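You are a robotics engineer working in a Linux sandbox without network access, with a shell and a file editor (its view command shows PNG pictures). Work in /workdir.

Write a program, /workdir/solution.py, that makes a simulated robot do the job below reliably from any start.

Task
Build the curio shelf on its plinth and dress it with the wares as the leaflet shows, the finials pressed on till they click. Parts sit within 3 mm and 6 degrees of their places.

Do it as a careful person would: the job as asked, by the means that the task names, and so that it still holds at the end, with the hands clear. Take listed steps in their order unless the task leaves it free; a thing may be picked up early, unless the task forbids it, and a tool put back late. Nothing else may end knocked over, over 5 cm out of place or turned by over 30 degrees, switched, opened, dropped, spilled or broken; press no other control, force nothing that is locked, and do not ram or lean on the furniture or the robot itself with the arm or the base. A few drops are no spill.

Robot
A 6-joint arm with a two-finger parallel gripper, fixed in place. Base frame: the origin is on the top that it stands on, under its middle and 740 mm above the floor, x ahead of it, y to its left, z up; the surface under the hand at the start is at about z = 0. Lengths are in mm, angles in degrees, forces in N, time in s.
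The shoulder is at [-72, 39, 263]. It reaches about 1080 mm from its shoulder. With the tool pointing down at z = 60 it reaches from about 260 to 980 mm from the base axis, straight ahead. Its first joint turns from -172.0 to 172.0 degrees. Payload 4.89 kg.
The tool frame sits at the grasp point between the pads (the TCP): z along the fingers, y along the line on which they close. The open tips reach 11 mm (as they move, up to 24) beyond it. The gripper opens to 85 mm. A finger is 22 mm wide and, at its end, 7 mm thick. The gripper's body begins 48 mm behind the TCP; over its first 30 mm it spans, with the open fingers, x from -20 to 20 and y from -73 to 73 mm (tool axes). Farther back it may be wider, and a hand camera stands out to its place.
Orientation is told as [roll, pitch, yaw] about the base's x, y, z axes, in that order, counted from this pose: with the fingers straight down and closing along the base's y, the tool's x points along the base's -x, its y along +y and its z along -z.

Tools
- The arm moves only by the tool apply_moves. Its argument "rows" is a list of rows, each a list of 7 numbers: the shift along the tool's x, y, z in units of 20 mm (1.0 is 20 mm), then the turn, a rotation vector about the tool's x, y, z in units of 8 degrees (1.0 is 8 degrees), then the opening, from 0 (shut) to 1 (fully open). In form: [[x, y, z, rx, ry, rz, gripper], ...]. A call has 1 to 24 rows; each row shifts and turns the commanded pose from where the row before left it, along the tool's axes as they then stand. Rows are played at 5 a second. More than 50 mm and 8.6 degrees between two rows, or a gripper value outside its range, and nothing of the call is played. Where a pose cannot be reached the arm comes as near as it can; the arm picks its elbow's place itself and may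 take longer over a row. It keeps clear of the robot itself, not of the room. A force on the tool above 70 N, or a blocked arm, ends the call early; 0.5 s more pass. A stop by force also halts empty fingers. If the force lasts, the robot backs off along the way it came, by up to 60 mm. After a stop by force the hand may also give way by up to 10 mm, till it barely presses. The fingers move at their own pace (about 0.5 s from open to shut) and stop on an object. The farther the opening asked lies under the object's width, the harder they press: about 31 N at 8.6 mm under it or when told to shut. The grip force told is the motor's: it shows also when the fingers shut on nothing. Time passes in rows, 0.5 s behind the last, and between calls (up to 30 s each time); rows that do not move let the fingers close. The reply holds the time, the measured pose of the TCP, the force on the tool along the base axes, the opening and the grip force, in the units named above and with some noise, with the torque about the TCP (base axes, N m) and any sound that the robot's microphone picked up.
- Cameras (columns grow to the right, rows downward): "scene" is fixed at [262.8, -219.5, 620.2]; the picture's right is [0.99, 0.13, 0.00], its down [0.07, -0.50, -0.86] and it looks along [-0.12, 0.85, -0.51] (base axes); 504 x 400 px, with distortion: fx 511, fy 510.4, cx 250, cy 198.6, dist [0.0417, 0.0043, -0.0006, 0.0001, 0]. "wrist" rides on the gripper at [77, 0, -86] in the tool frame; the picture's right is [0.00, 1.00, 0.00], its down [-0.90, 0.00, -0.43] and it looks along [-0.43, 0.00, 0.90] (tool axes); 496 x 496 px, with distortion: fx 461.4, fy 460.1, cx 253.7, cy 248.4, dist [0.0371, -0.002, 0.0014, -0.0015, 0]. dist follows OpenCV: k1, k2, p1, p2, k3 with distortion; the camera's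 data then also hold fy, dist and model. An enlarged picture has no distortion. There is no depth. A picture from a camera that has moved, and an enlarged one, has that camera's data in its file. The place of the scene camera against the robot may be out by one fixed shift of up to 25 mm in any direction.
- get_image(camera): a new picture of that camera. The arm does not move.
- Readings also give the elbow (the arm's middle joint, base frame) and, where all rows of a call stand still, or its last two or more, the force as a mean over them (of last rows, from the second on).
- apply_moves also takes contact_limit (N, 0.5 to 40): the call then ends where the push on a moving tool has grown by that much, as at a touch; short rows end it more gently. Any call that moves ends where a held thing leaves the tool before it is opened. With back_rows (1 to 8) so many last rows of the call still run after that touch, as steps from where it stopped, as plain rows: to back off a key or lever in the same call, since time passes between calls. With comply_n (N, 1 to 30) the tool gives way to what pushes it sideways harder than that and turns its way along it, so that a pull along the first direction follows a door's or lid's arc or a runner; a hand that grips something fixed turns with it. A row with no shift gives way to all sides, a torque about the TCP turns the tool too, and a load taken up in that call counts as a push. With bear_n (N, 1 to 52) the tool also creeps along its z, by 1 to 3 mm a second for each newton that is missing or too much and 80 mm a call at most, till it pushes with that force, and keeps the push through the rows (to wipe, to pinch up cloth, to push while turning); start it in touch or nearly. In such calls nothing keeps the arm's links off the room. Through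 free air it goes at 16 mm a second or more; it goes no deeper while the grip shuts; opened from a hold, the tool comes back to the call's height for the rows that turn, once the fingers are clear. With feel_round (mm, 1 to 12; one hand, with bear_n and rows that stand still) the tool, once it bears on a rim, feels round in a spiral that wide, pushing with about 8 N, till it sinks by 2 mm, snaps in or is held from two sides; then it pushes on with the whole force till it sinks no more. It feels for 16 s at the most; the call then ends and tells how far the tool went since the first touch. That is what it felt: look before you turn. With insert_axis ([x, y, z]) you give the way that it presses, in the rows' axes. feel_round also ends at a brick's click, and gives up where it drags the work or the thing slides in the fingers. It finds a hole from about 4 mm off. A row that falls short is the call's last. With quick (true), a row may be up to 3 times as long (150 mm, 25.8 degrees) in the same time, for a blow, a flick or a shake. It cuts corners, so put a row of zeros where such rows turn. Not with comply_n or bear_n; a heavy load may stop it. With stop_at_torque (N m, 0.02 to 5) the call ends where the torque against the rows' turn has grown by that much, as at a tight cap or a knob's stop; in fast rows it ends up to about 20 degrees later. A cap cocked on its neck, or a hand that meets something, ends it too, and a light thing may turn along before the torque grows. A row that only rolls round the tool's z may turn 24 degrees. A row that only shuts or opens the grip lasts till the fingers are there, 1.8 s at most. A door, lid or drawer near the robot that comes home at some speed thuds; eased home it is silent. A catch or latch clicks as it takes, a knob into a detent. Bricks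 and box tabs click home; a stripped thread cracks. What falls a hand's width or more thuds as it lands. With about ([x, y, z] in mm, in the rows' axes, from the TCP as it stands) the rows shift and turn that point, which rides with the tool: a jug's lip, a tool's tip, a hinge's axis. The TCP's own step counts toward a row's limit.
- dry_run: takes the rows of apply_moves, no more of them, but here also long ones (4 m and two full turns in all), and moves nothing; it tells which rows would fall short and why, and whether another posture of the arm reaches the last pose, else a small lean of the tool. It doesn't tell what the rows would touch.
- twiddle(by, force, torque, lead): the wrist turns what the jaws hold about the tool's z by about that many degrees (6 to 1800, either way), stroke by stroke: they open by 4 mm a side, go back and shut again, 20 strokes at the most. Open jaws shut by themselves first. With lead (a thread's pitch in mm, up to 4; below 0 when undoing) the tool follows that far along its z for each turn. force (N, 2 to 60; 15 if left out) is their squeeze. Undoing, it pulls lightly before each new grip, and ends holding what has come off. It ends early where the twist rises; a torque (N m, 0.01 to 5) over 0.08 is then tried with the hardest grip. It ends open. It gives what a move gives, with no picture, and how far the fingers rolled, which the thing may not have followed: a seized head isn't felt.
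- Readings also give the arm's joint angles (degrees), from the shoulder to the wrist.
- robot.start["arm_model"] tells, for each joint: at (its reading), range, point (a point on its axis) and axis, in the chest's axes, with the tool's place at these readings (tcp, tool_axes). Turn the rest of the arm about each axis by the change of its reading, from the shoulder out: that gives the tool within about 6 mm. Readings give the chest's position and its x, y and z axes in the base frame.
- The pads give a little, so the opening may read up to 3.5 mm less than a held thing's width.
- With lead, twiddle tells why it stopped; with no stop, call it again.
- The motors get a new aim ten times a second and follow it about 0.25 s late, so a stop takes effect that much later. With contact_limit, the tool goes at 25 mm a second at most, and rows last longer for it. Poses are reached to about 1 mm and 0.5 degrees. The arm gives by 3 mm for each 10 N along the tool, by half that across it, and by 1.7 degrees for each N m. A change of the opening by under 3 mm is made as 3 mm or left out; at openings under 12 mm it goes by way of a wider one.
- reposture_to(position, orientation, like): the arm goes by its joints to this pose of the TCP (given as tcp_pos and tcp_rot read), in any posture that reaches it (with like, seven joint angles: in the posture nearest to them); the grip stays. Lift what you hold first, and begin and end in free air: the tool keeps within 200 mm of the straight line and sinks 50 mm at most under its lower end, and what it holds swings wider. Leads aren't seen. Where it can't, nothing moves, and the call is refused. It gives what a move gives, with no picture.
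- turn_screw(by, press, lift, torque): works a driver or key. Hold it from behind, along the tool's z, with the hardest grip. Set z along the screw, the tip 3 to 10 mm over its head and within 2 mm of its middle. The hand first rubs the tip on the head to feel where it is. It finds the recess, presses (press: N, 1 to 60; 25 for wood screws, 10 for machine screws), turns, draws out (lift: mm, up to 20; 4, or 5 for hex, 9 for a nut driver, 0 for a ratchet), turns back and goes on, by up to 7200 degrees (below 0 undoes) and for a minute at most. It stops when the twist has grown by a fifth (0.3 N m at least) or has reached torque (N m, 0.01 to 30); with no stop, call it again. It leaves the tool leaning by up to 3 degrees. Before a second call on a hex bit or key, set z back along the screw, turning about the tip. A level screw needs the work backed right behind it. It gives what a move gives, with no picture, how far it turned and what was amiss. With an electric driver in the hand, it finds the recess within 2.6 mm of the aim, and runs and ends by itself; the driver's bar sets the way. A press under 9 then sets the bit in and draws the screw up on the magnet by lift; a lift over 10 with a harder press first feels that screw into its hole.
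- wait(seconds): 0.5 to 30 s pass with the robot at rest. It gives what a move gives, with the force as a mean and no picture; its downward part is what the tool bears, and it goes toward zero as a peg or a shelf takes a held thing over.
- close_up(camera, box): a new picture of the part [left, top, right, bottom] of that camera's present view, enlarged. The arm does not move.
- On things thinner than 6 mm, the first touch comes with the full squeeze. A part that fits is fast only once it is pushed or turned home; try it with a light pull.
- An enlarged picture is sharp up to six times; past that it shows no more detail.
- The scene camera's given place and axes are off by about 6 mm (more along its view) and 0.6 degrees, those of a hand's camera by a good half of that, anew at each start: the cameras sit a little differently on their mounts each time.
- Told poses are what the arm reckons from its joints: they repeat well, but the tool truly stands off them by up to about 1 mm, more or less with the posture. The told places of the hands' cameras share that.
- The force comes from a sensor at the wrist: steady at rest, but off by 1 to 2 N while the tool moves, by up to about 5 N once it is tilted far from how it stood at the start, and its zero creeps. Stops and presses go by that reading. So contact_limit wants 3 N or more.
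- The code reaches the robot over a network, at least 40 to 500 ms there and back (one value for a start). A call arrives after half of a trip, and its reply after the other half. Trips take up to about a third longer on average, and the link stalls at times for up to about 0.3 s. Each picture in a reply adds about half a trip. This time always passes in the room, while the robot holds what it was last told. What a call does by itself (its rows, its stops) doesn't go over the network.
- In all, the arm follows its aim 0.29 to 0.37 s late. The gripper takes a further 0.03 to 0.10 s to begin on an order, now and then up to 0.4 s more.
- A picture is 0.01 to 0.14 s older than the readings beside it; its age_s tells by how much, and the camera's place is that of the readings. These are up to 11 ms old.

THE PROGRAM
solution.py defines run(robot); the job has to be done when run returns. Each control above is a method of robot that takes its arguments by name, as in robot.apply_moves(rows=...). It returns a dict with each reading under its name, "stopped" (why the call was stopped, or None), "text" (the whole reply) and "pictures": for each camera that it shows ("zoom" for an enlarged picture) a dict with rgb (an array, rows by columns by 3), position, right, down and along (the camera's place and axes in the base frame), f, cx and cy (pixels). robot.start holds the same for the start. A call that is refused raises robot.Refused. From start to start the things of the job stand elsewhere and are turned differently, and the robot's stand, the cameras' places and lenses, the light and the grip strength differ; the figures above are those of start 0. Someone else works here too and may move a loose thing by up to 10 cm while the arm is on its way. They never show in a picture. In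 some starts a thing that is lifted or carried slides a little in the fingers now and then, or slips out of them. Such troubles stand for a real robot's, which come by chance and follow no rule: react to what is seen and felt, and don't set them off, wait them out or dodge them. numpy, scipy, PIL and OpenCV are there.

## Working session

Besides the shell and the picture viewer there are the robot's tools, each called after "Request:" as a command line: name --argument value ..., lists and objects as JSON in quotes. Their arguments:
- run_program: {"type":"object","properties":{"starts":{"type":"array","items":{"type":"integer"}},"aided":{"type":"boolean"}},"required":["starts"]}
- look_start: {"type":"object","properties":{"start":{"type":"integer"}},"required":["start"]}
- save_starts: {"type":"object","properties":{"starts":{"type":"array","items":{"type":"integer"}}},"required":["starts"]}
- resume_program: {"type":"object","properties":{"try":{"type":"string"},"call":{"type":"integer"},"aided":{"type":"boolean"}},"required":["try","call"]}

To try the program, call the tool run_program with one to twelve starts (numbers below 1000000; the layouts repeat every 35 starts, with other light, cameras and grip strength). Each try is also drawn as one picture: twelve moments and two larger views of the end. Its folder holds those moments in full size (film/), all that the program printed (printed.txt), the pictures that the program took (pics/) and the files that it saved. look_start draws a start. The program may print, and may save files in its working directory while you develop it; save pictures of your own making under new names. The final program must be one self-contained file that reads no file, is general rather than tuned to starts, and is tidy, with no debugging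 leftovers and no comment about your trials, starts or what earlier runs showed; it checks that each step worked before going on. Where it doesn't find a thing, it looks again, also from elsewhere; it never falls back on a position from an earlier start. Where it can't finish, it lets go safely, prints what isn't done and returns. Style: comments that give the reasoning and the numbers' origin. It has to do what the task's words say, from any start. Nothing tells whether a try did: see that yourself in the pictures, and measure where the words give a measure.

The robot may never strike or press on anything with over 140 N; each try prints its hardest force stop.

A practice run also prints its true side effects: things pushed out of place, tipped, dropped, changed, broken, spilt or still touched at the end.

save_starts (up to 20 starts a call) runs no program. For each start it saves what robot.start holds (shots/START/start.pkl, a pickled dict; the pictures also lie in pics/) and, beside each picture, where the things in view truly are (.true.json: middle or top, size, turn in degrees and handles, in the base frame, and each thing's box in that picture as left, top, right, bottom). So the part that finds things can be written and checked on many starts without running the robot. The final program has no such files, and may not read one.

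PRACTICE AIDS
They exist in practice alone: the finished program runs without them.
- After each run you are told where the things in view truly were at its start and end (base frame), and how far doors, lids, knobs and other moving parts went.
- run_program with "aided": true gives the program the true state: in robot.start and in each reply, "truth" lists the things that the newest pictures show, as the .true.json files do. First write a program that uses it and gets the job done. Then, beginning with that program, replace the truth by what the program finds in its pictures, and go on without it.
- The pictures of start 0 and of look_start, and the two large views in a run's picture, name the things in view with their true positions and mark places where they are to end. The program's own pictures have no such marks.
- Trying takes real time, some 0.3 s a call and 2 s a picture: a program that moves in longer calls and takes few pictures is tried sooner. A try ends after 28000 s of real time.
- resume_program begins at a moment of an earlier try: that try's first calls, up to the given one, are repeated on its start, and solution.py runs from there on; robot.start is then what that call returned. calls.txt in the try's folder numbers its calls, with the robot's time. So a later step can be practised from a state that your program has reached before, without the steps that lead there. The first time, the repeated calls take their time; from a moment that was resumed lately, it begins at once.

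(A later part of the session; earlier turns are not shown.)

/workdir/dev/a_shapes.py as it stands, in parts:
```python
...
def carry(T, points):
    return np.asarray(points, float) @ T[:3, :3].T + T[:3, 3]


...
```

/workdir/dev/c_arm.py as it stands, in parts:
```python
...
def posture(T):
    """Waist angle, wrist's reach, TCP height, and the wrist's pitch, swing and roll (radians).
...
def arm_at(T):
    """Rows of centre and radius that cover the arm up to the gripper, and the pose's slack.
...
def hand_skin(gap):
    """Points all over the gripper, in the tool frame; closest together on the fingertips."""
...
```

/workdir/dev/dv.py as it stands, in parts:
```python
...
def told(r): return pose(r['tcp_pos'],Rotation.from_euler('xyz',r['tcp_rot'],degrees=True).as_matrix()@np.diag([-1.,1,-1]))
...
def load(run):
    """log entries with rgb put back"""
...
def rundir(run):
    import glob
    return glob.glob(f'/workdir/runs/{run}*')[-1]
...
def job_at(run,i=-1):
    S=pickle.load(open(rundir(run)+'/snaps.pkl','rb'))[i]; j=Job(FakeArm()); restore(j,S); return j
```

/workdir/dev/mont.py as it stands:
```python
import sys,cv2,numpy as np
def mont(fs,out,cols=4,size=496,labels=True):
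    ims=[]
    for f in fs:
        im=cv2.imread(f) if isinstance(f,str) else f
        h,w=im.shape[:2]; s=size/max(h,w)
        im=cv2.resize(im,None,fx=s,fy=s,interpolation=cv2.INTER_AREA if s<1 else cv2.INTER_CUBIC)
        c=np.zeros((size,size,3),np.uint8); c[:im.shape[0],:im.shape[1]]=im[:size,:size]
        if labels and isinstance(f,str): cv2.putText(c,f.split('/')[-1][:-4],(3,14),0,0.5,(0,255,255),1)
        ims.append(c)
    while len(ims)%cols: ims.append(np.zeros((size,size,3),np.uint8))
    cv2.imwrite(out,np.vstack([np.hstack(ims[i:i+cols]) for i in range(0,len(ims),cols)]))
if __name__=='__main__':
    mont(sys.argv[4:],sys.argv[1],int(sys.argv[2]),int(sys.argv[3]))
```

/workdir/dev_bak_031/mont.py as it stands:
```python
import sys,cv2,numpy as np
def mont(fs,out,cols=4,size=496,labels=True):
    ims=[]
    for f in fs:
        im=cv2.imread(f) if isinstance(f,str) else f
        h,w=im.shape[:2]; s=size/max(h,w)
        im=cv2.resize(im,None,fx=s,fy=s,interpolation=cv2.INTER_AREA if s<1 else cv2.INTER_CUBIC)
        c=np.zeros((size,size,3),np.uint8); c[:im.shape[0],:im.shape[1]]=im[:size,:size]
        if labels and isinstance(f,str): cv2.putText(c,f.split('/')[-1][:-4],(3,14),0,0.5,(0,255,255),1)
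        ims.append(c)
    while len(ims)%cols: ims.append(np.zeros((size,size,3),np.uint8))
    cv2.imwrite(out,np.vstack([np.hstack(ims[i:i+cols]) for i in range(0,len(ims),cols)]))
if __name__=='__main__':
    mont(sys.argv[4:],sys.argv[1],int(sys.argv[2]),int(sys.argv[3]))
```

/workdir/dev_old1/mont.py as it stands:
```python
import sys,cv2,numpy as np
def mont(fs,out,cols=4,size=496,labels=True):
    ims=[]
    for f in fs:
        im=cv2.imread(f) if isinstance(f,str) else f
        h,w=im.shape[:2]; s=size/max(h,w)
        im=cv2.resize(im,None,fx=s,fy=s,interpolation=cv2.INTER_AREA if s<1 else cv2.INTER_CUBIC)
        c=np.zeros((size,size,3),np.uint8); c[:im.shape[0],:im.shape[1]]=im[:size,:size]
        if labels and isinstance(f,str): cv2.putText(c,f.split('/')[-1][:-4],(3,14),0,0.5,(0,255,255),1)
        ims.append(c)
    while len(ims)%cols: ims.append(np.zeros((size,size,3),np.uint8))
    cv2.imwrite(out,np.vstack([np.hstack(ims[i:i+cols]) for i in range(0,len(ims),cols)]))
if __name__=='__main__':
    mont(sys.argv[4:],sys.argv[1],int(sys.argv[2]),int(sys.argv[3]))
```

Request:
run_program --starts '[3,6,7,8,9,10,11,12,13,14,15,16]' --aided true

```text
start 3: the program ran to its end; ended at 1247 s after 843 calls; force stops 0; side effects: pressed on cooler with the arm or base; picture: runs/032_start3/film.png
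truly, at the start (base frame, mm): shelf plinth middle [508.0, -184.0, 11.0], turned -50.0 degrees; medium upright middle [406.0, 109.0, 48.0], turned -44.0 degrees; medium upright middle [452.0, 64.0, 48.0], turned -44.0 degrees; tallest upright middle [360.0, 153.0, 73.0], turned -44.0 degrees; short upright middle [475.0, 42.0, 38.0], turned -44.0 degrees; tall upright middle [383.0, 131.0, 63.0], turned -44.0 degrees; short upright middle [429.0, 87.0, 38.0], turned -44.0 degrees; long shelf board middle [753.0, -239.0, 5.0], turned -44.0 degrees; short shelf board middle [906.0, -218.0, 5.0], turned 153.0 degrees; top shelf board middle [623.0, -47.0, 9.0], turned -51.0 degrees; show cup middle [300.0, -58.0, 14.0], turned 57.0 degrees; show cup middle [365.0, -220.0, 14.0], turned 141.0 degrees; show cup middle [478.0, -327.0, 14.0], turned 121.0 degrees; bud vase middle [437.0, 203.0, 40.0], turned 152.0 degrees; show teapot middle [646.0, -396.0, 25.0], turned -147.0 degrees; show teapot lid middle [533.0, -374.0, 14.0], turned 148.0 degrees
truly, at the end (base frame, mm): shelf plinth middle [508.0, -184.0, 11.0], turned -50.0 degrees; medium upright middle [432.0, -91.0, 52.0], turned 130.0 degrees; tallest upright middle [585.0, -276.0, 77.0], turned -51.0 degrees; short upright middle [543.0, -223.0, 162.0], turned -50.0 degrees; tall upright middle [450.0, -113.0, 137.0], turned -50.0 degrees; short upright middle [525.0, -202.0, 112.0], turned -50.0 degrees; long shelf board middle [478.0, -147.0, 87.0], turned -50.0 degrees; short shelf board middle [556.0, -240.0, 137.0], turned -51.0 degrees; top shelf board middle [496.0, -168.0, 191.0], turned -50.0 degrees; show cup middle [566.0, -251.0, 153.0], turned 139.0 degrees; bud vase middle [549.0, -231.0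, 59.0], turned 105.0 degrees; show teapot middle [493.0, -162.0, 214.0], turned -50.0 degrees; show teapot lid middle [497.0, -168.0, 243.0], turned -176.0 degrees; brass finial middle [554.0, -236.0, 204.0], turned -84.0 degrees; brass finial middle [438.0, -99.0, 204.0], turned -75.0 degrees; curio shelf leaflet middle [716.0, 100.0, 135.0], turned -47.0 degrees
Trying again: the arm was stopped on its way.
Trying again: the right finial didn't click.
Trying again: the right finial didn't click.
calls 844 real 893 cpu 134

start 6: the program ran to its end; ended at 752 s after 396 calls; force stops 0; side effects: none; picture: runs/032_start6/film.png
truly, at the start (base frame, mm): shelf plinth middle [143.0, -651.0, 11.0], turned 159.0 degrees; medium upright middle [375.0, -301.0, 48.0], turned -102.0 degrees; medium upright middle [361.0, -364.0, 48.0], turned -102.0 degrees; tallest upright middle [388.0, -239.0, 73.0], turned -102.0 degrees; short upright middle [355.0, -395.0, 38.0], turned -102.0 degrees; tall upright middle [381.0, -270.0, 63.0], turned -102.0 degrees; short upright middle [368.0, -332.0, 38.0], turned -102.0 degrees; long shelf board middle [347.0, -853.0, 5.0], turned -85.0 degrees; short shelf board middle [556.0, -830.0, 5.0], turned -16.0 degrees; top shelf board middle [385.0, -562.0, 9.0], turned -92.0 degrees; show cup middle [263.0, -403.0, 14.0], turned 15.0 degrees; show cup middle [265.0, -499.0, 14.0], turned 31.0 degrees; bud vase middle [206.0, -292.0, 40.0], turned 122.0 degrees; show teapot middle [232.0, -812.0, 25.0], turned -168.0 degrees; show teapot lid middle [177.0, -523.0, 14.0], turned 99.0 degrees; brass finial middle [169.0, -976.0, 8.0], turned 158.0 degrees
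truly, at the end (base frame, mm): shelf plinth middle [143.0, -651.0, 11.0], turned 159.0 degrees; medium upright middle [256.0, -694.0, 52.0], turned 159.0 degrees; medium upright middle [144.0, -651.0, 52.0], turned -20.0 degrees; tallest upright middle [32.0, -609.0, 77.0], turned -20.0 degrees; short upright middle [355.0, -395.0, 38.0], turned -102.0 degrees; tall upright middle [230.0, -684.0, 137.0], turned -20.0 degrees; short upright middle [122.0, -644.0, 112.0], turned -21.0 degrees; long shelf board middle [189.0, -669.0, 87.0], turned 160.0 degrees; short shelf board middle [556.0, -830.0, 5.0], turned -16.0 degrees; top shelf board middle [385.0, -562.0, 9.0], turned -92.0 degrees; show cup middle [200.0, -674.0, 33.0], turned 36.0 degrees; show cup middle [186.0, -667.0, 103.0], turned 93.0 degrees; show cup middle [265.0, -499.0, 14.0], turned 31.0 degrees; bud vase middle [85.0, -630.0, 59.0], turned 44.0 degrees; show teapot middle [232.0, -812.0, 25.0], turned -168.0 degrees; show teapot lid middle [177.0, -523.0, 14.0], turned 99.0 degrees
Trying again: there is no way to take the short board.
Trying again: there is no way to take the short board.
Trying again: there is no way to take the short board.
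Trying again: there is no way to take the short board.
Trying again: there is no way to take the short board.
Trying again: there is no way to take the short board.
Trying again: there is no way to take the short board.
Trying again: there is no way to take the short board.
Trying again: there is no way to take the short board.
Trying again: there is no way to take the short board.
File "solution.py", line 1873, in run | job.build() | File "solution.py", line 1867, in build | raise Trouble(f"the {part.name} couldn't be put in its place") | <run_path>.Trouble: the short board couldn't be put in its place | 
calls 397 real 662 cpu 157

start 7: the program ran to its end; ended at 1389 s after 905 calls; force stops 0; side effects: none; picture: runs/032_start7/film.png
truly, at the start (base frame, mm): shelf plinth middle [260.0, -580.0, 11.0], turned -90.0 degrees; medium upright middle [386.0, -337.0, 48.0], turned -76.0 degrees; medium upright middle [401.0, -399.0, 48.0], turned -76.0 degrees; tallest upright middle [370.0, -275.0, 73.0], turned -76.0 degrees; short upright middle [409.0, -430.0, 38.0], turned -76.0 degrees; tall upright middle [378.0, -306.0, 63.0], turned -76.0 degrees; short upright middle [393.0, -368.0, 38.0], turned -76.0 degrees; long shelf board middle [384.0, -822.0, 5.0], turned -91.0 degrees; short shelf board middle [538.0, -884.0, 5.0], turned 166.0 degrees; top shelf board middle [412.0, -597.0, 9.0], turned -80.0 degrees; show cup middle [131.0, -556.0, 14.0], turned -169.0 degrees; show cup middle [216.0, -355.0, 14.0], turned -145.0 degrees; show cup middle [225.0, -255.0, 14.0], turned -165.0 degrees; bud vase middle [64.0, -421.0, 40.0], turned -166.0 degrees; show teapot lid middle [303.0, -797.0, 14.0], turned -148.0 degrees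; brass finial middle [202.0, -902.0, 8.0], turned -152.0 degrees
truly, at the end (base frame, mm): shelf plinth middle [260.0, -580.0, 11.0], turned -90.0 degrees; medium upright middle [261.0, -460.0, 52.0], turned -90.0 degrees; medium upright middle [261.0, -580.0, 52.0], turned -90.0 degrees; tallest upright middle [260.0, -700.0, 77.0], turned -90.0 degrees; short upright middle [260.0, -632.0, 162.0], turned -90.0 degrees; tall upright middle [260.0, -489.0, 137.0], turned -90.0 degrees; short upright middle [260.0, -605.0, 112.0], turned -90.0 degrees; long shelf board middle [260.0, -533.0, 87.0], turned -90.0 degrees; short shelf board middle [260.0, -653.0, 137.0], turned -90.0 degrees; top shelf board middle [261.0, -560.0, 191.0], turned -90.0 degrees; show cup middle [260.0, -521.0, 33.0], turned -159.0 degrees; show cup middle [261.0, -537.0, 103.0], turned 9.0 degrees; show cup middle [260.0, -669.0, 153.0], turned -165.0 degrees; bud vase middle [261.0, -644.0, 59.0], turned -116.0 degrees; show teapot middle [261.0, -554.0, 214.0], turned -91.0 degrees; show teapot lid middle [259.0, -560.0, 243.0], turned -119.0 degrees
Trying again: the right finial didn't click.
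Trying again: the right finial didn't click.
Trying again: the right finial didn't click.
calls 906 real 1065 cpu 187

start 8: the program ran to its end; ended at 98 s after 66 calls; force stops 0; side effects: none; picture: runs/032_start8/film.png
truly, at the start (base frame, mm): shelf plinth middle [248.0, 598.0, 11.0], turned 46.0 degrees; medium upright middle [-41.0, 529.0, 48.0], turned 26.0 degrees; medium upright middle [16.0, 556.0, 48.0], turned 26.0 degrees; tallest upright middle [-99.0, 501.0, 73.0], turned 26.0 degrees; short upright middle [45.0, 570.0, 38.0], turned 26.0 degrees; tall upright middle [-70.0, 515.0, 63.0], turned 26.0 degrees; short upright middle [-12.0, 543.0, 38.0], turned 26.0 degrees; long shelf board middle [357.0, 866.0, 5.0], turned 46.0 degrees; short shelf board middle [247.0, 884.0, 5.0], turned 45.0 degrees; top shelf board middle [136.0, 710.0, 9.0], turned 45.0 degrees; show cup middle [292.0, 417.0, 14.0], turned -34.0 degrees; show cup middle [136.0, 285.0, 14.0], turned -140.0 degrees; show cup middle [62.0, 431.0, 14.0], turned -140.0 degrees; bud vase middle [199.0, 398.0, 40.0], turned 114.0 degrees; show teapot middle [433.0, 778.0, 25.0], turned -104.0 degrees; show teapot lid middle [405.0, 627.0, 14.0], turned 59.0 degrees
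truly, at the end (base frame, mm): shelf plinth middle [248.0, 598.0, 11.0], turned 46.0 degrees; medium upright middle [-41.0, 529.0, 48.0], turned 26.0 degrees; medium upright middle [16.0, 556.0, 48.0], turned 26.0 degrees; tallest upright middle [-99.0, 501.0, 73.0], turned 26.0 degrees; short upright middle [45.0, 570.0, 38.0], turned 26.0 degrees; tall upright middle [-70.0, 515.0, 63.0], turned 26.0 degrees; short upright middle [-12.0, 543.0, 38.0], turned 26.0 degrees; long shelf board middle [357.0, 866.0, 5.0], turned 46.0 degrees; short shelf board middle [247.0, 884.0, 5.0], turned 45.0 degrees; top shelf board middle [136.0, 710.0, 9.0], turned 45.0 degrees; show cup middle [292.0, 417.0, 14.0], turned -34.0 degrees; show cup middle [136.0, 285.0, 14.0], turned -140.0 degrees; show cup middle [62.0, 431.0, 14.0], turned -140.0 degrees; bud vase middle [199.0, 398.0, 40.0], turned 114.0 degrees; show teapot middle [433.0, 778.0, 25.0], turned -104.0 degrees; show teapot lid middle [405.0, 627.0, 14.0], turned 59.0 degrees
File "solution.py", line 1872, in run | job.survey() | File "solution.py", line 1331, in survey | raise Trouble("the plinth, the rack or the leaflet is not to be seen") | <run_path>.Trouble: the plinth, the rack or the leaflet is not to be seen | 
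calls 67 real 90 cpu 11

start 9: the program ran to its end; ended at 625 s after 405 calls; force stops 0; side effects: none; picture: runs/032_start9/film.png
truly, at the start (base frame, mm): shelf plinth middle [270.0, -604.0, 11.0], turned -100.0 degrees; medium upright middle [393.0, -309.0, 48.0], turned -95.0 degrees; medium upright middle [388.0, -373.0, 48.0], turned -95.0 degrees; short upright middle [385.0, -405.0, 38.0], turned -95.0 degrees; tall upright middle [396.0, -277.0, 63.0], turned -95.0 degrees; short upright middle [391.0, -341.0, 38.0], turned -95.0 degrees; long shelf board middle [498.0, -898.0, 5.0], turned -8.0 degrees; short shelf board middle [316.0, -951.0, 5.0], turned -166.0 degrees; top shelf board middle [407.0, -682.0, 9.0], turned -89.0 degrees; show cup middle [70.0, -482.0, 14.0], turned -6.0 degrees; show cup middle [142.0, -278.0, 14.0], turned 19.0 degrees; show cup middle [223.0, -372.0, 14.0], turned -118.0 degrees; bud vase middle [243.0, -227.0, 40.0], turned 28.0 degrees; show teapot middle [126.0, -714.0, 25.0], turned -15.0 degrees; show teapot lid middle [207.0, -823.0, 14.0], turned -118.0 degrees; brass finial middle [281.0, -855.0, 8.0], turned -91.0 degrees
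truly, at the end (base frame, mm): shelf plinth middle [270.0, -604.0, 11.0], turned -100.0 degrees; medium upright middle [290.0, -486.0, 52.0], turned 80.0 degrees; medium upright middle [270.0, -605.0, 52.0], turned -101.0 degrees; tallest upright middle [249.0, -723.0, 77.0], turned -100.0 degrees; short upright middle [385.0, -405.0, 38.0], turned -95.0 degrees; tall upright middle [285.0, -514.0, 137.0], turned -99.0 degrees; short upright middle [267.0, -629.0, 112.0], turned -100.0 degrees; long shelf board middle [278.0, -557.0, 87.0], turned -99.0 degrees; short shelf board middle [316.0, -951.0, 5.0], turned -166.0 degrees; top shelf board middle [407.0, -682.0, 9.0], turned -89.0 degrees; show cup middle [281.0, -545.0, 33.0], turned -45.0 degrees; show cup middle [278.0, -562.0, 103.0], turned -37.0 degrees; show cup middle [223.0, -372.0, 14.0], turned -118.0 degrees; bud vase middle [259.0, -664.0, 61.0], turned 169.0 degrees; show teapot middle [126.0, -714.0, 25.0], turned -15.0 degrees; show teapot lid middle [207.0, -823.0, 14.0], turned -118.0 degrees
Trying again: the red cup isn't between the fingers.
Trying again: there is no way to take the short board.
Trying again: there is no way to take the short board.
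Trying again: there is no way to take the short board.
Trying again: there is no way to take the short board.
Trying again: there is no way to take the short board.
Trying again: there is no way to take the short board.
Trying again: there is no way to take the short board.
Trying again: there is no way to take the short board.
Trying again: there is no way to take the short board.
Trying again: there is no way to take the short board.
File "solution.py", line 1873, in run | job.build() | File "solution.py", line 1867, in build | raise Trouble(f"the {part.name} couldn't be put in its place") | <run_path>.Trouble: the short board couldn't be put in its place | 
calls 406 real 510 cpu 88

start 10: the program ran to its end; ended at 1270 s after 884 calls; force stops 0; side effects: none; picture: runs/032_start10/film.png
truly, at the start (base frame, mm): shelf plinth middle [322.0, 490.0, 11.0], turned 101.0 degrees; medium upright middle [-66.0, 476.0, 48.0], turned 27.0 degrees; medium upright middle [-10.0, 505.0, 48.0], turned 27.0 degrees; tallest upright middle [-123.0, 446.0, 73.0], turned 27.0 degrees; short upright middle [19.0, 520.0, 38.0], turned 27.0 degrees; tall upright middle [-95.0, 461.0, 63.0], turned 27.0 degrees; short upright middle [-38.0, 490.0, 38.0], turned 27.0 degrees; long shelf board middle [355.0, 851.0, 5.0], turned 40.0 degrees; short shelf board middle [238.0, 872.0, 5.0], turned 43.0 degrees; top shelf board middle [97.0, 678.0, 9.0], turned 40.0 degrees; show cup middle [148.0, 582.0, 14.0], turned -131.0 degrees; show cup middle [107.0, 432.0, 14.0], turned -51.0 degrees; show cup middle [51.0, 378.0, 14.0], turned -97.0 degrees; bud vase middle [120.0, 319.0, 40.0], turned -169.0 degrees; show teapot middle [553.0, 707.0, 25.0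], turned -149.0 degrees; show teapot lid middle [459.0, 664.0, 14.0], turned 40.0 degrees
truly, at the end (base frame, mm): shelf plinth middle [322.0, 490.0, 11.0], turned 101.0 degrees; medium upright middle [346.0, 373.0, 52.0], turned -79.0 degrees; medium upright middle [322.0, 491.0, 52.0], turned 101.0 degrees; tallest upright middle [299.0, 608.0, 77.0], turned 102.0 degrees; short upright middle [313.0, 542.0, 162.0], turned 101.0 degrees; tall upright middle [341.0, 400.0, 137.0], turned 101.0 degrees; short upright middle [318.0, 514.0, 112.0], turned 102.0 degrees; long shelf board middle [332.0, 444.0, 87.0], turned 101.0 degrees; short shelf board middle [309.0, 562.0, 137.0], turned 102.0 degrees; top shelf board middle [327.0, 471.0, 191.0], turned -79.0 degrees; show cup middle [331.0, 447.0, 103.0], turned -168.0 degrees; show cup middle [306.0, 576.0, 153.0], turned 123.0 degrees; bud vase middle [310.0, 552.0, 59.0], turned -148.0 degrees; show teapot middle [328.0, 465.0, 214.0], turned 101.0 degrees; show teapot lid middle [327.0, 472.0, 243.0], turned 29.0 degrees; brass finial middle [344.0, 382.0, 204.0], turned -54.0 degrees
Trying again: the top board slipped out of the fingers.
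Trying again: the left finial slipped out of the fingers.
Trying again: the arm was stopped on its way.
Trying again: the right finial didn't click.
Trying again: the right finial didn't click.
calls 885 real 931 cpu 156

start 11: the program ran to its end; ended at 658 s after 407 calls; force stops 0; side effects: none; picture: runs/032_start11/film.png
truly, at the start (base frame, mm): shelf plinth middle [260.0, -580.0, 11.0], turned -90.0 degrees; medium upright middle [384.0, -337.0, 48.0], turned -82.0 degrees; medium upright middle [394.0, -400.0, 48.0], turned -82.0 degrees; tallest upright middle [375.0, -274.0, 73.0], turned -82.0 degrees; short upright middle [398.0, -432.0, 38.0], turned -82.0 degrees; tall upright middle [380.0, -305.0, 63.0], turned -82.0 degrees; short upright middle [389.0, -369.0, 38.0], turned -82.0 degrees; long shelf board middle [389.0, -835.0, 5.0], turned -87.0 degrees; short shelf board middle [521.0, -873.0, 5.0], turned 66.0 degrees; top shelf board middle [389.0, -603.0, 9.0], turned -91.0 degrees; show cup middle [72.0, -599.0, 14.0], turned 141.0 degrees; show cup middle [495.0, -275.0, 14.0], turned 103.0 degrees; show cup middle [140.0, -516.0, 14.0], turned -121.0 degrees; bud vase middle [276.0, -344.0, 40.0], turned -14.0 degrees; show teapot middle [64.0, -811.0, 25.0], turned 10.0 degrees; show teapot lid middle [201.0, -901.0, 14.0], turned -65.0 degrees
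truly, at the end (base frame, mm): shelf plinth middle [260.0, -580.0, 11.0], turned -90.0 degrees; medium upright middle [261.0, -460.0, 52.0], turned 90.0 degrees; medium upright middle [260.0, -580.0, 52.0], turned -90.0 degrees; tallest upright middle [261.0, -700.0, 77.0], turned -90.0 degrees; short upright middle [398.0, -432.0, 38.0], turned -82.0 degrees; tall upright middle [261.0, -488.0, 137.0], turned -90.0 degrees; short upright middle [260.0, -604.0, 112.0], turned -90.0 degrees; long shelf board middle [261.0, -532.0, 87.0], turned -90.0 degrees; short shelf board middle [521.0, -873.0, 5.0], turned 66.0 degrees; top shelf board middle [389.0, -603.0, 9.0], turned -91.0 degrees; show cup middle [261.0, -520.0, 33.0], turned 150.0 degrees; show cup middle [260.0, -536.0, 103.0], turned -146.0 degrees; show cup middle [140.0, -516.0, 14.0], turned -121.0 degrees; bud vase middle [260.0, -643.0, 59.0], turned -33.0 degrees; show teapot middle [64.0, -811.0, 25.0], turned 10.0 degrees; show teapot lid middle [201.0, -901.0, 14.0], turned -65.0 degrees
Trying again: the vase isn't where it was.
Trying again: there is no way to take the short board.
Trying again: there is no way to take the short board.
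Trying again: there is no way to take the short board.
Trying again: there is no way to take the short board.
Trying again: there is no way to take the short board.
Trying again: there is no way to take the short board.
Trying again: there is no way to take the short board.
Trying again: there is no way to take the short board.
Trying again: there is no way to take the short board.
Trying again: there is no way to take the short board.
File "solution.py", line 1873, in run | job.build() | File "solution.py", line 1867, in build | raise Trouble(f"the {part.name} couldn't be put in its place") | <run_path>.Trouble: the short board couldn't be put in its place | 
calls 408 real 575 cpu 133

start 12: the program ran to its end; ended at 562 s after 397 calls; force stops 0; side effects: none; picture: runs/032_start12/film.png
truly, at the start (base frame, mm): shelf plinth middle [255.0, -613.0, 11.0], turned -96.0 degrees; medium upright middle [404.0, -309.0, 48.0], turned -78.0 degrees; medium upright middle [418.0, -371.0, 48.0], turned -78.0 degrees; tallest upright middle [391.0, -246.0, 73.0], turned -78.0 degrees; short upright middle [424.0, -403.0, 38.0], turned -78.0 degrees; tall upright middle [398.0, -277.0, 63.0], turned -78.0 degrees; short upright middle [411.0, -340.0, 38.0], turned -78.0 degrees; long shelf board middle [270.0, -823.0, 5.0], turned -172.0 degrees; short shelf board middle [511.0, -862.0, 5.0], turned 7.0 degrees; top shelf board middle [379.0, -593.0, 9.0], turned -102.0 degrees; show cup middle [125.0, -490.0, 14.0], turned -29.0 degrees; show cup middle [119.0, -577.0, 14.0], turned -109.0 degrees; show cup middle [191.0, -411.0, 14.0], turned -99.0 degrees; bud vase middle [239.0, -330.0, 40.0], turned 2.0 degrees; show teapot middle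 [100.0, -679.0, 25.0], turned -32.0 degrees; show teapot lid middle [69.0, -774.0, 14.0], turned -27.0 degrees
truly, at the end (base frame, mm): shelf plinth middle [255.0, -613.0, 11.0], turned -96.0 degrees; medium upright middle [255.0, -613.0, 52.0], turned -96.0 degrees; tallest upright middle [242.0, -733.0, 77.0], turned -95.0 degrees; short upright middle [424.0, -403.0, 38.0], turned -78.0 degrees; tall upright middle [264.0, -521.0, 137.0], turned -96.0 degrees; short upright middle [251.0, -636.0, 112.0], turned -95.0 degrees; long shelf board middle [259.0, -565.0, 87.0], turned -96.0 degrees; short shelf board middle [511.0, -862.0, 5.0], turned 7.0 degrees; top shelf board middle [379.0, -593.0, 9.0], turned -102.0 degrees; show cup middle [259.0, -569.0, 103.0], turned 52.0 degrees; show cup middle [191.0, -411.0, 14.0], turned -99.0 degrees; bud vase middle [249.0, -676.0, 59.0], turned 9.0 degrees; show teapot middle [100.0, -679.0, 25.0], turned -32.0 degrees; show teapot lid middle [69.0, -774.0, 14.0], turned -27.0 degrees; brass finial middle [408.0, -815.0, 8.0], turned -85.0 degrees; curio shelf leaflet middle [586.0, -555.0, 135.0], turned -89.0 degrees
Trying again: there is no way to take the short board.
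Trying again: there is no way to take the short board.
Trying again: there is no way to take the short board.
Trying again: there is no way to take the short board.
Trying again: there is no way to take the short board.
Trying again: there is no way to take the short board.
Trying again: there is no way to take the short board.
Trying again: there is no way to take the short board.
Trying again: there is no way to take the short board.
Trying again: there is no way to take the short board.
File "solution.py", line 1873, in run | job.build() | File "solution.py", line 1867, in build | raise Trouble(f"the {part.name} couldn't be put in its place") | <run_path>.Trouble: the short board couldn't be put in its place | 
calls 398 real 475 cpu 81

start 13: the program ran to its end; ended at 1432 s after 906 calls; force stops 0; side effects: none; picture: runs/032_start13/film.png
truly, at the start (base frame, mm): shelf plinth middle [110.0, -572.0, 11.0], turned -88.0 degrees; medium upright middle [389.0, -359.0, 48.0], turned -117.0 degrees; medium upright middle [360.0, -416.0, 48.0], turned -117.0 degrees; tallest upright middle [418.0, -301.0, 73.0], turned -117.0 degrees; short upright middle [346.0, -444.0, 38.0], turned -117.0 degrees; tall upright middle [404.0, -330.0, 63.0], turned -117.0 degrees; short upright middle [375.0, -387.0, 38.0], turned -117.0 degrees; long shelf board middle [370.0, -875.0, 5.0], turned -90.0 degrees; short shelf board middle [450.0, -850.0, 5.0], turned -90.0 degrees; top shelf board middle [358.0, -681.0, 9.0], turned 148.0 degrees; show cup middle [234.0, -424.0, 14.0], turned -136.0 degrees; show cup middle [153.0, -338.0, 14.0], turned 117.0 degrees; show cup middle [252.0, -325.0, 14.0], turned -128.0 degrees; bud vase middle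 [223.0, -542.0, 40.0], turned -64.0 degrees; show teapot middle [138.0, -823.0, 25.0], turned 49.0 degrees; show teapot lid middle [291.0, -824.0, 14.0], turned 112.0 degrees
truly, at the end (base frame, mm): shelf plinth middle [110.0, -573.0, 11.0], turned -88.0 degrees; medium upright middle [105.0, -453.0, 52.0], turned 93.0 degrees; medium upright middle [110.0, -573.0, 52.0], turned -87.0 degrees; tallest upright middle [115.0, -693.0, 77.0], turned -88.0 degrees; short upright middle [111.0, -625.0, 162.0], turned -88.0 degrees; tall upright middle [106.0, -481.0, 137.0], turned -87.0 degrees; short upright middle [111.0, -597.0, 112.0], turned -87.0 degrees; long shelf board middle [108.0, -525.0, 87.0], turned -87.0 degrees; short shelf board middle [113.0, -646.0, 137.0], turned -87.0 degrees; top shelf board middle [108.0, -553.0, 191.0], turned 92.0 degrees; show cup middle [108.0, -529.0, 103.0], turned -32.0 degrees; show teapot middle [108.0, -547.0, 214.0], turned -88.0 degrees; show teapot lid middle [108.0, -555.0, 243.0], turned 82.0 degrees; brass finial middle [112.0, -643.0, 204.0], turned -125.0 degrees; brass finial middle [105.0, -463.0, 204.0], turned 158.0 degrees
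Trying again: there is no way to take the long board.
Trying again: there is no way to take the long board.
Trying again: there is no way to take the long board.
Trying again: there is no way to take the long board.
Trying again: there is no way to take the long board.
Trying again: there is no way to take the long board.
Trying again: there is no way to take the long board.
Trying again: there is no way to take the long board.
Trying again: there is no way to take the long board.
Trying again: the long board slipped out of the fingers.
Trying again: the long board isn't where it was.
Trying again: the short board slipped out of the fingers.
Trying again: the left finial slipped out of the fingers.
Trying again: the right finial didn't click.
Trying again: the right finial didn't click.
Trying again: the teapot slipped out of the fingers.
calls 907 real 1019 cpu 175

start 14: the program ran to its end; ended at 1251 s after 655 calls; force stops 0; side effects: none; picture: runs/032_start14/film.png
truly, at the start (base frame, mm): shelf plinth middle [140.0, -652.0, 11.0], turned 8.0 degrees; medium upright middle [326.0, -280.0, 48.0], turned -86.0 degrees; medium upright middle [330.0, -343.0, 48.0], turned -86.0 degrees; tallest upright middle [321.0, -216.0, 73.0], turned -86.0 degrees; short upright middle [332.0, -375.0, 38.0], turned -86.0 degrees; tall upright middle [323.0, -248.0, 63.0], turned -86.0 degrees; short upright middle [328.0, -312.0, 38.0], turned -86.0 degrees; long shelf board middle [354.0, -765.0, 5.0], turned -87.0 degrees; short shelf board middle [463.0, -865.0, 5.0], turned 111.0 degrees; top shelf board middle [405.0, -542.0, 9.0], turned -90.0 degrees; show cup middle [146.0, -534.0, 14.0], turned -90.0 degrees; show cup middle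 [21.0, -409.0, 14.0], turned 66.0 degrees; show cup middle [266.0, -504.0, 14.0], turned 171.0 degrees; bud vase middle [196.0, -307.0, 40.0], turned -118.0 degrees; show teapot middle [251.0, -761.0, 25.0], turned 179.0 degrees; show teapot lid middle [99.0, -830.0, 14.0], turned -146.0 degrees
truly, at the end (base frame, mm): shelf plinth middle [140.0, -652.0, 11.0], turned 8.0 degrees; medium upright middle [21.0, -669.0, 52.0], turned 8.0 degrees; medium upright middle [140.0, -652.0, 52.0], turned -172.0 degrees; tallest upright middle [258.0, -635.0, 77.0], turned -172.0 degrees; short upright middle [191.0, -643.0, 162.0], turned -172.0 degrees; tall upright middle [48.0, -665.0, 137.0], turned -172.0 degrees; short upright middle [163.0, -648.0, 112.0], turned -172.0 degrees; long shelf board middle [92.0, -659.0, 87.0], turned 8.0 degrees; short shelf board middle [212.0, -641.0, 137.0], turned 8.0 degrees; top shelf board middle [120.0, -655.0, 191.0], turned -171.0 degrees; show cup middle [80.0, -661.0, 33.0], turned -141.0 degrees; show cup middle [94.0, -658.0, 103.0], turned 99.0 degrees; show cup middle [226.0, -638.0, 153.0], turned 55.0 degrees; bud vase middle [201.0, -644.0, 59.0], turned -29.0 degrees; show teapot middle [251.0, -761.0, 25.0], turned 179.0 degrees; show teapot lid middle [99.0, -830.0, 14.0], turned -146.0 degrees
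Trying again: the white cup doesn't sit well.
Trying again: the left finial isn't between the fingers.
Trying again: there is no clear way for the arm.
Trying again: there is no clear way for the arm.
Trying again: there is no clear way for the arm.
Trying again: there is no clear way for the arm.
Trying again: there is no clear way for the arm.
Trying again: there is no clear way for the arm.
Trying again: there is no clear way for the arm.
Trying again: there is no clear way for the arm.
Trying again: there is no clear way for the arm.
Trying again: there is no clear way for the arm.
File "solution.py", line 1873, in run | job.build() | File "solution.py", line 1867, in build | raise Trouble(f"the {part.name} couldn't be put in its place") | <run_path>.Trouble: the right finial couldn't be put in its place | 
calls 656 real 974 cpu 247

start 15: the program ran to its end; ended at 81 s after 58 calls; force stops 0; side effects: none; picture: runs/032_start15/film.png
truly, at the start (base frame, mm): shelf plinth middle [528.0, -139.0, 11.0], turned -50.0 degrees; medium upright middle [368.0, 99.0, 48.0], turned -27.0 degrees; medium upright middle [425.0, 70.0, 48.0], turned -27.0 degrees; tallest upright middle [311.0, 129.0, 73.0], turned -27.0 degrees; short upright middle [453.0, 55.0, 38.0], turned -27.0 degrees; tall upright middle [339.0, 114.0, 63.0], turned -27.0 degrees; short upright middle [396.0, 85.0, 38.0], turned -27.0 degrees; long shelf board middle [770.0, -304.0, 5.0], turned -61.0 degrees; short shelf board middle [850.0, -169.0, 5.0], turned 30.0 degrees; top shelf board middle [620.0, -76.0, 9.0], turned -40.0 degrees; show cup middle [330.0, -158.0, 14.0], turned 15.0 degrees; show cup middle [342.0, -11.0, 14.0], turned 132.0 degrees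; show cup middle [492.0, -240.0, 14.0], turned -45.0 degrees; bud vase middle [404.0, -237.0, 40.0], turned -141.0 degrees; show teapot middle [582.0, -375.0, 25.0], turned -120.0 degrees; show teapot lid middle [727.0, -473.0, 14.0], turned -111.0 degrees
truly, at the end (base frame, mm): shelf plinth middle [528.0, -139.0, 11.0], turned -50.0 degrees; medium upright middle [368.0, 99.0, 48.0], turned -27.0 degrees; medium upright middle [425.0, 70.0, 48.0], turned -27.0 degrees; tallest upright middle [311.0, 129.0, 73.0], turned -27.0 degrees; short upright middle [453.0, 55.0, 38.0], turned -27.0 degrees; tall upright middle [339.0, 114.0, 63.0], turned -27.0 degrees; short upright middle [396.0, 85.0, 38.0], turned -27.0 degrees; long shelf board middle [770.0, -304.0, 5.0], turned -61.0 degrees; short shelf board middle [850.0, -169.0, 5.0], turned 30.0 degrees; top shelf board middle [620.0, -76.0, 9.0], turned -40.0 degrees; show cup middle [330.0, -158.0, 14.0], turned 15.0 degrees; show cup middle [342.0, -11.0, 14.0], turned 132.0 degrees; show cup middle [492.0, -240.0, 14.0], turned -45.0 degrees; bud vase middle [404.0, -237.0, 40.0], turned -141.0 degrees; show teapot middle [582.0, -375.0, 25.0], turned -120.0 degrees; show teapot lid middle [727.0, -473.0, 14.0], turned -111.0 degrees
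File "solution.py", line 1872, in run | job.survey() | File "solution.py", line 1331, in survey | raise Trouble("the plinth, the rack or the leaflet is not to be seen") | <run_path>.Trouble: the plinth, the rack or the leaflet is not to be seen | 
calls 59 real 103 cpu 15

start 16: the program ran to its end; ended at 1548 s after 828 calls; force stops 0; side effects: none; picture: runs/032_start16/film.png
truly, at the start (base frame, mm): shelf plinth middle [260.0, -530.0, 11.0], turned -90.0 degrees; medium upright middle [389.0, -238.0, 48.0], turned -98.0 degrees; medium upright middle [379.0, -301.0, 48.0], turned -98.0 degrees; tallest upright middle [398.0, -174.0, 73.0], turned -98.0 degrees; short upright middle [374.0, -333.0, 38.0], turned -98.0 degrees; tall upright middle [393.0, -206.0, 63.0], turned -98.0 degrees; short upright middle [384.0, -269.0, 38.0], turned -98.0 degrees; long shelf board middle [370.0, -775.0, 5.0], turned -90.0 degrees; short shelf board middle [557.0, -777.0, 5.0], turned -171.0 degrees; top shelf board middle [387.0, -551.0, 9.0], turned -94.0 degrees; show cup middle [131.0, -324.0, 14.0], turned 14.0 degrees; show cup middle [278.0, -225.0, 14.0], turned 19.0 degrees; show cup middle [136.0, -465.0, 14.0], turned 78.0 degrees; bud vase middle [235.0, -297.0, 40.0], turned 94.0 degrees; show teapot middle [216.0, -909.0, 25.0], turned -167.0 degrees; show teapot lid middle [287.0, -820.0, 14.0], turned 177.0 degrees
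truly, at the end (base frame, mm): shelf plinth middle [260.0, -530.0, 11.0], turned -90.0 degrees; medium upright middle [260.0, -410.0, 52.0], turned 90.0 degrees; medium upright middle [260.0, -530.0, 52.0], turned -90.0 degrees; tallest upright middle [260.0, -650.0, 77.0], turned -90.0 degrees; short upright middle [261.0, -582.0, 162.0], turned -91.0 degrees; tall upright middle [261.0, -438.0, 137.0], turned -90.0 degrees; short upright middle [260.0, -554.0, 112.0], turned -90.0 degrees; long shelf board middle [260.0, -482.0, 87.0], turned -90.0 degrees; short shelf board middle [260.0, -603.0, 137.0], turned -90.0 degrees; top shelf board middle [261.0, -510.0, 191.0], turned -90.0 degrees; show cup middle [260.0, -471.0, 33.0], turned 24.0 degrees; show cup middle [261.0, -486.0, 103.0], turned 168.0 degrees; show cup middle [260.0, -619.0, 153.0], turned 66.0 degrees; bud vase middle [260.0, -593.0, 59.0], turned 84.0 degrees; show teapot middle [261.0, -504.0, 214.0], turned -91.0 degrees; show teapot lid middle [261.0, -510.0, 243.0], turned 162.0 degrees
Trying again: the right finial didn't click.
Trying again: the right finial didn't click.
calls 829 real 1078 cpu 210
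```

```bash
cd /workdir/dev; python3 slides.py 032 | grep -v "top shelf board slid\|short upright slid" | cut -c1-170; grep -h -A1 "^.*stop " ../runs/032_start{3,10}/trace.txt | grep -v "changed by\|aside" | cut -c1-200
```

```text
/032_start10 force 25.8
    [89] medium upright slid [-0. -0.  5.] tilt 0->0 F 25 z 101
    [148] tallest upright slid [-0. -0.  5.] tilt 0->0 F 25 z 144
    [289] tall upright slid [ 0. -1.  5.] tilt 0->0 F 25 z 198
    [498] STOP stopped in row 6: the held thing left the tool; the commanded pose is now the measured one gap 45.6 heard thud
    [552] STOP stopped in row 8: the held thing left the tool; the commanded pose is now the measured one gap 3.7 heard thud
    [590] STOP stopped in row 24: the arm was blocked (forearm on something outside); the commanded pose is now the measured one gap 15.0 heard None
    [593] STOP stopped in row 7: the arm was blocked (forearm on something outside); the commanded pose is now the measured one gap 15.0 heard None
/032_start11 force 29.6
/032_start12 force 34.6
/032_start13 force 22.7
    [202] tallest upright slid [ 0. -0.  3.] tilt 0->0 F 22 z 150
    [288] STOP stopped in row 9: the held thing left the tool; the commanded pose is now the measured one gap 46.0 heard None
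    [318] long shelf board slid [ 2. -0.  3.] tilt 0->0 F 22 z 135
    [438] STOP stopped in row 8: the held thing left the tool; the commanded pose is now the measured one gap 46.0 heard None
    [587] STOP stopped in row 15: the held thing left the tool; the commanded pose is now the measured one gap 2.5 heard thud
    [841] STOP stopped in row 7: the held thing left the tool; the commanded pose is now the measured one gap 51.1 heard thud
/032_start14 force 36.6
/032_start15 force 0.2
/032_start16 force 36.7
s/032_start3 force 31.8
    [533] STOP stopped in row 20: the arm was blocked (forearm on something outside); the commanded pose is now the measured one gap 14.8 heard None
    [536] STOP stopped in row 5: the arm was blocked (forearm on something outside); the commanded pose is now the measured one gap 14.8 heard None
    [537] STOP stopped in row 6: the arm was blocked; the commanded pose is now the measured one gap 14.8 heard None
s/032_start6 force 23.5
    [91] medium upright slid [ 0. -0.  4.] tilt 0->0 F 23 z 97
s/032_start7 force 45.8
    [613] show teapot lid slid [ 0.  0. 31.] tilt 0->0 F 45 z 57
s/032_start8 force 0.1
    [33] STOP stopped in row 11: the arm was blocked (hand on something outside); the commanded pose is now the measured one gap 85.1 heard None
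s/032_start9 force 26.6
    [145] tallest upright slid [1. 1. 5.] tilt 0->0 F 26 z 150
--
--
[533] stop stopped in row 20: the arm was blocked (forearm on something outside); the commanded pose  [ 520.34 -528.28  130.35] [ 1.   0.8 -0.9] 14.80
[533] TROUBLE the arm was stopped on its way
[536] stop stopped in row 5: the arm was blocked (forearm on something outside); the commanded pose i [ 520.24 -536.58  132.75] [1.9 1.5 1.3] 14.80
[537] stop stopped in row 6: the arm was blocked; the commanded pose is now the measured one [ 520.04 -532.48  139.45] [ 1.   1.3 -1. ] 14.80
[540]  held [-0.2  -0.12 -0.17 -0.03  0.11 -0.03] 1.00 0.74263805 36.11
--
--
--
[498] stop stopped in row 6: the held thing left the tool; the commanded pose is now the measured one [ 96.38 678.33 206.38] [ 0.3  0.2 -0.3] 45.60
[498] DROP top board stopped in row 6: the held thing left the tool; the commanded pose is now the measured one 45.60 [ 96.63 678.61 184.89]
--
[552] stop stopped in row 8: the held thing left the tool; the commanded pose is now the measured one [301.88 717.33 180.08] [0.1 0.1 0.3] 3.70
[552] DROP left finial stopped in row 8: the held thing left the tool; the commanded pose is now the measured one 3.70 [287.98 728.47 162.22]
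--
--
[590] stop stopped in row 24: the arm was blocked (forearm on something outside); the commanded pose  [520.08 518.63  76.88] [ 0.8 -1.  -0.9] 15.00
[590] TROUBLE the arm was stopped on its way
[593] stop stopped in row 7: the arm was blocked (forearm on something outside); the commanded pose i [526.88 512.33  67.08] [ 0.6 -1.  -1.2] 15.00
[598]  held [-0.21 -0.16 -0.15 -0.09 -0.06 -0.04] 1.00 0.9523807 36.09
--
```

View /workdir/runs/032_start3/film.png

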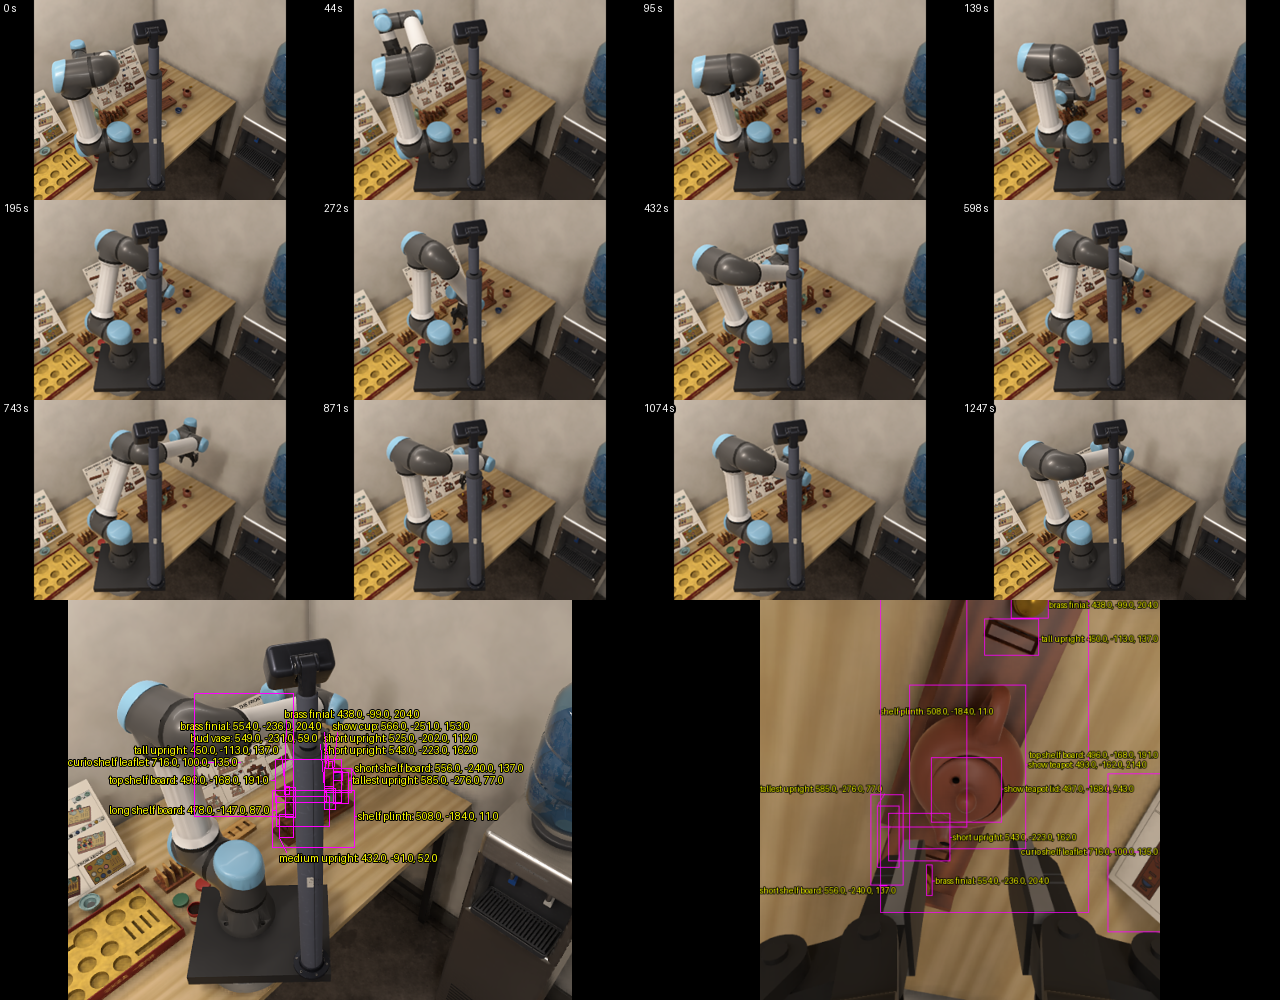

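```bash
cd /workdir/dev; cat > t34.py <<'E'
from dv import *
def beyond(outline,pts):
    return np.array([-cv2.pointPolygonTest(outline.astype(np.float32),p[:2].tolist(),True) for p in pts])
for run,calls in (('032_start3',(533,536)),('032_start10',(590,593)),('032_start8',(33,))):
    L=pickle.load(open(rundir(run)+'/log.pkl','rb')); j=job_at(run,-1); print(run,j.outline.round().tolist())
    for c in calls:
        T=told(L[c][2]); S,_=arm_at(T); b=beyond(j.outline,S)+S[:,3]; k=b.argmax()
        print(c,T[:3,3],np.degrees(posture(T)[[0,3,4,5]]).round(),'farthest',S[k],b[k].round(),'hand',beyond(j.outline,carry(T,hand_skin(85))[::20]).max(),L[c][2]['text'][:0])
        print('   wrist spheres',np.c_[S[17:31:2,:3],b[17:31:2]].round().tolist())
E
python3 t34.py; cat ../runs/032_start8/trace.txt ../runs/032_start15/trace.txt
```

```text
032_start3 [[-200.0, 30.0], [570.0, -740.0], [1140.0, -170.0], [370.0, 600.0]]
533 [ 520.2 -529.5  130.7] [-72.  40.  55.  32.] farthest [ 258.15 -669.7   346.71   50.  ] 221.0 hand 26.362545737722858 
   wrist spheres [[258.0, -670.0, 347.0, 221.0], [331.0, -646.0, 347.0, 152.0], [405.0, -622.0, 347.0, 83.0], [408.0, -634.0, 336.0, 89.0], [428.0, -694.0, 282.0, 118.0], [432.0, -688.0, 277.0, 108.0], [457.0, -642.0, 234.0, 58.0]]
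536 [ 520.1 -537.8  133.1] [-72.  42.  54.  32.] farthest [ 255.85 -680.3   346.61   50.  ] 230.0 hand 33.37336479811994 
   wrist spheres [[256.0, -680.0, 347.0, 230.0], [329.0, -657.0, 347.0, 162.0], [403.0, -634.0, 347.0, 93.0], [406.0, -645.0, 336.0, 99.0], [425.0, -705.0, 280.0, 127.0], [429.0, -699.0, 275.0, 118.0], [455.0, -652.0, 234.0, 66.0]]
032_start10 [[-556.0, 409.0], [4.0, -160.0], [808.0, 631.0], [248.0, 1200.0]]
590 [519.8 517.5  77.4] [29. 51. 66. 18.] farthest [735.46 350.31 295.53  50.  ] 199.0 hand -8.459270660525332 
   wrist spheres [[735.0, 350.0, 296.0, 199.0], [698.0, 418.0, 296.0, 125.0], [661.0, 485.0, 296.0, 51.0], [670.0, 490.0, 283.0, 54.0], [717.0, 516.0, 218.0, 68.0], [709.0, 516.0, 213.0, 60.0], [655.0, 516.0, 174.0, 21.0]]
593 [526.6 511.2  67.6] [28. 50. 67. 18.] farthest [738.55 343.35 287.25  50.  ] 206.0 hand 0.7245886118408912 
   wrist spheres [[739.0, 343.0, 287.0, 206.0], [702.0, 411.0, 287.0, 132.0], [665.0, 479.0, 287.0, 58.0], [675.0, 484.0, 274.0, 61.0], [722.0, 509.0, 211.0, 76.0], [715.0, 509.0, 205.0, 68.0], [660.0, 510.0, 165.0, 30.0]]
032_start8 [[-826.0, 723.0], [241.0, -531.0], [1268.0, 343.0], [201.0, 1597.0]]
33 [-426.2  430.9  431.7] [127.   9.  92. -11.] farthest [-98.54 -19.36 426.44  65.  ] -8.0 hand -40.548519102198284 
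   wrist spheres [[-273.0, 472.0, 687.0, -208.0], [-334.0, 425.0, 687.0, -131.0], [-396.0, 379.0, 687.0, -54.0], [-406.0, 392.0, 684.0, -55.0], [-455.0, 458.0, 670.0, -60.0], [-454.0, 457.0, 662.0, -63.0], [-446.0, 449.0, 595.0, -64.0]]
[31] table [[-826.0, 723.0], [241.0, -531.0], [1268.0, 343.0], [201.0, 1597.0]] [[363.0, -427.0], [905.0, 770.0], [-704.0, 827.0]]
[31] find wood [0.67, 0.46, 0.32]
[31] find print []
[33] stop stopped in row 11: the arm was blocked (hand on something outside); the commanded pose is  [-427.49  431.55  431.21] [-5.31  1.04  2.2 ] 85.10
[66] find print [][31] table [[-242.0, 42.0], [558.0, -757.0], [1143.0, -172.0], [343.0, 628.0]] [[658.0, -658.0], [485.0, 485.0]]
[31] find wood [0.71, 0.44, 0.43]
[31] find print [0.23, 0.17, 0.02]
[58] find print [0.01, 0.01, 0.01]
```

```bash
cd /workdir/dev; python3 - <<'E'
from mont import mont
mont([f'../shots/{s}/pics/'+[f for f in sorted(__import__('os').listdir(f'../shots/{s}/pics')) if f.endswith('scene.png')][0] for s in range(35)],'../v/a.png',7,280)
E
```

```text
(no output)
```

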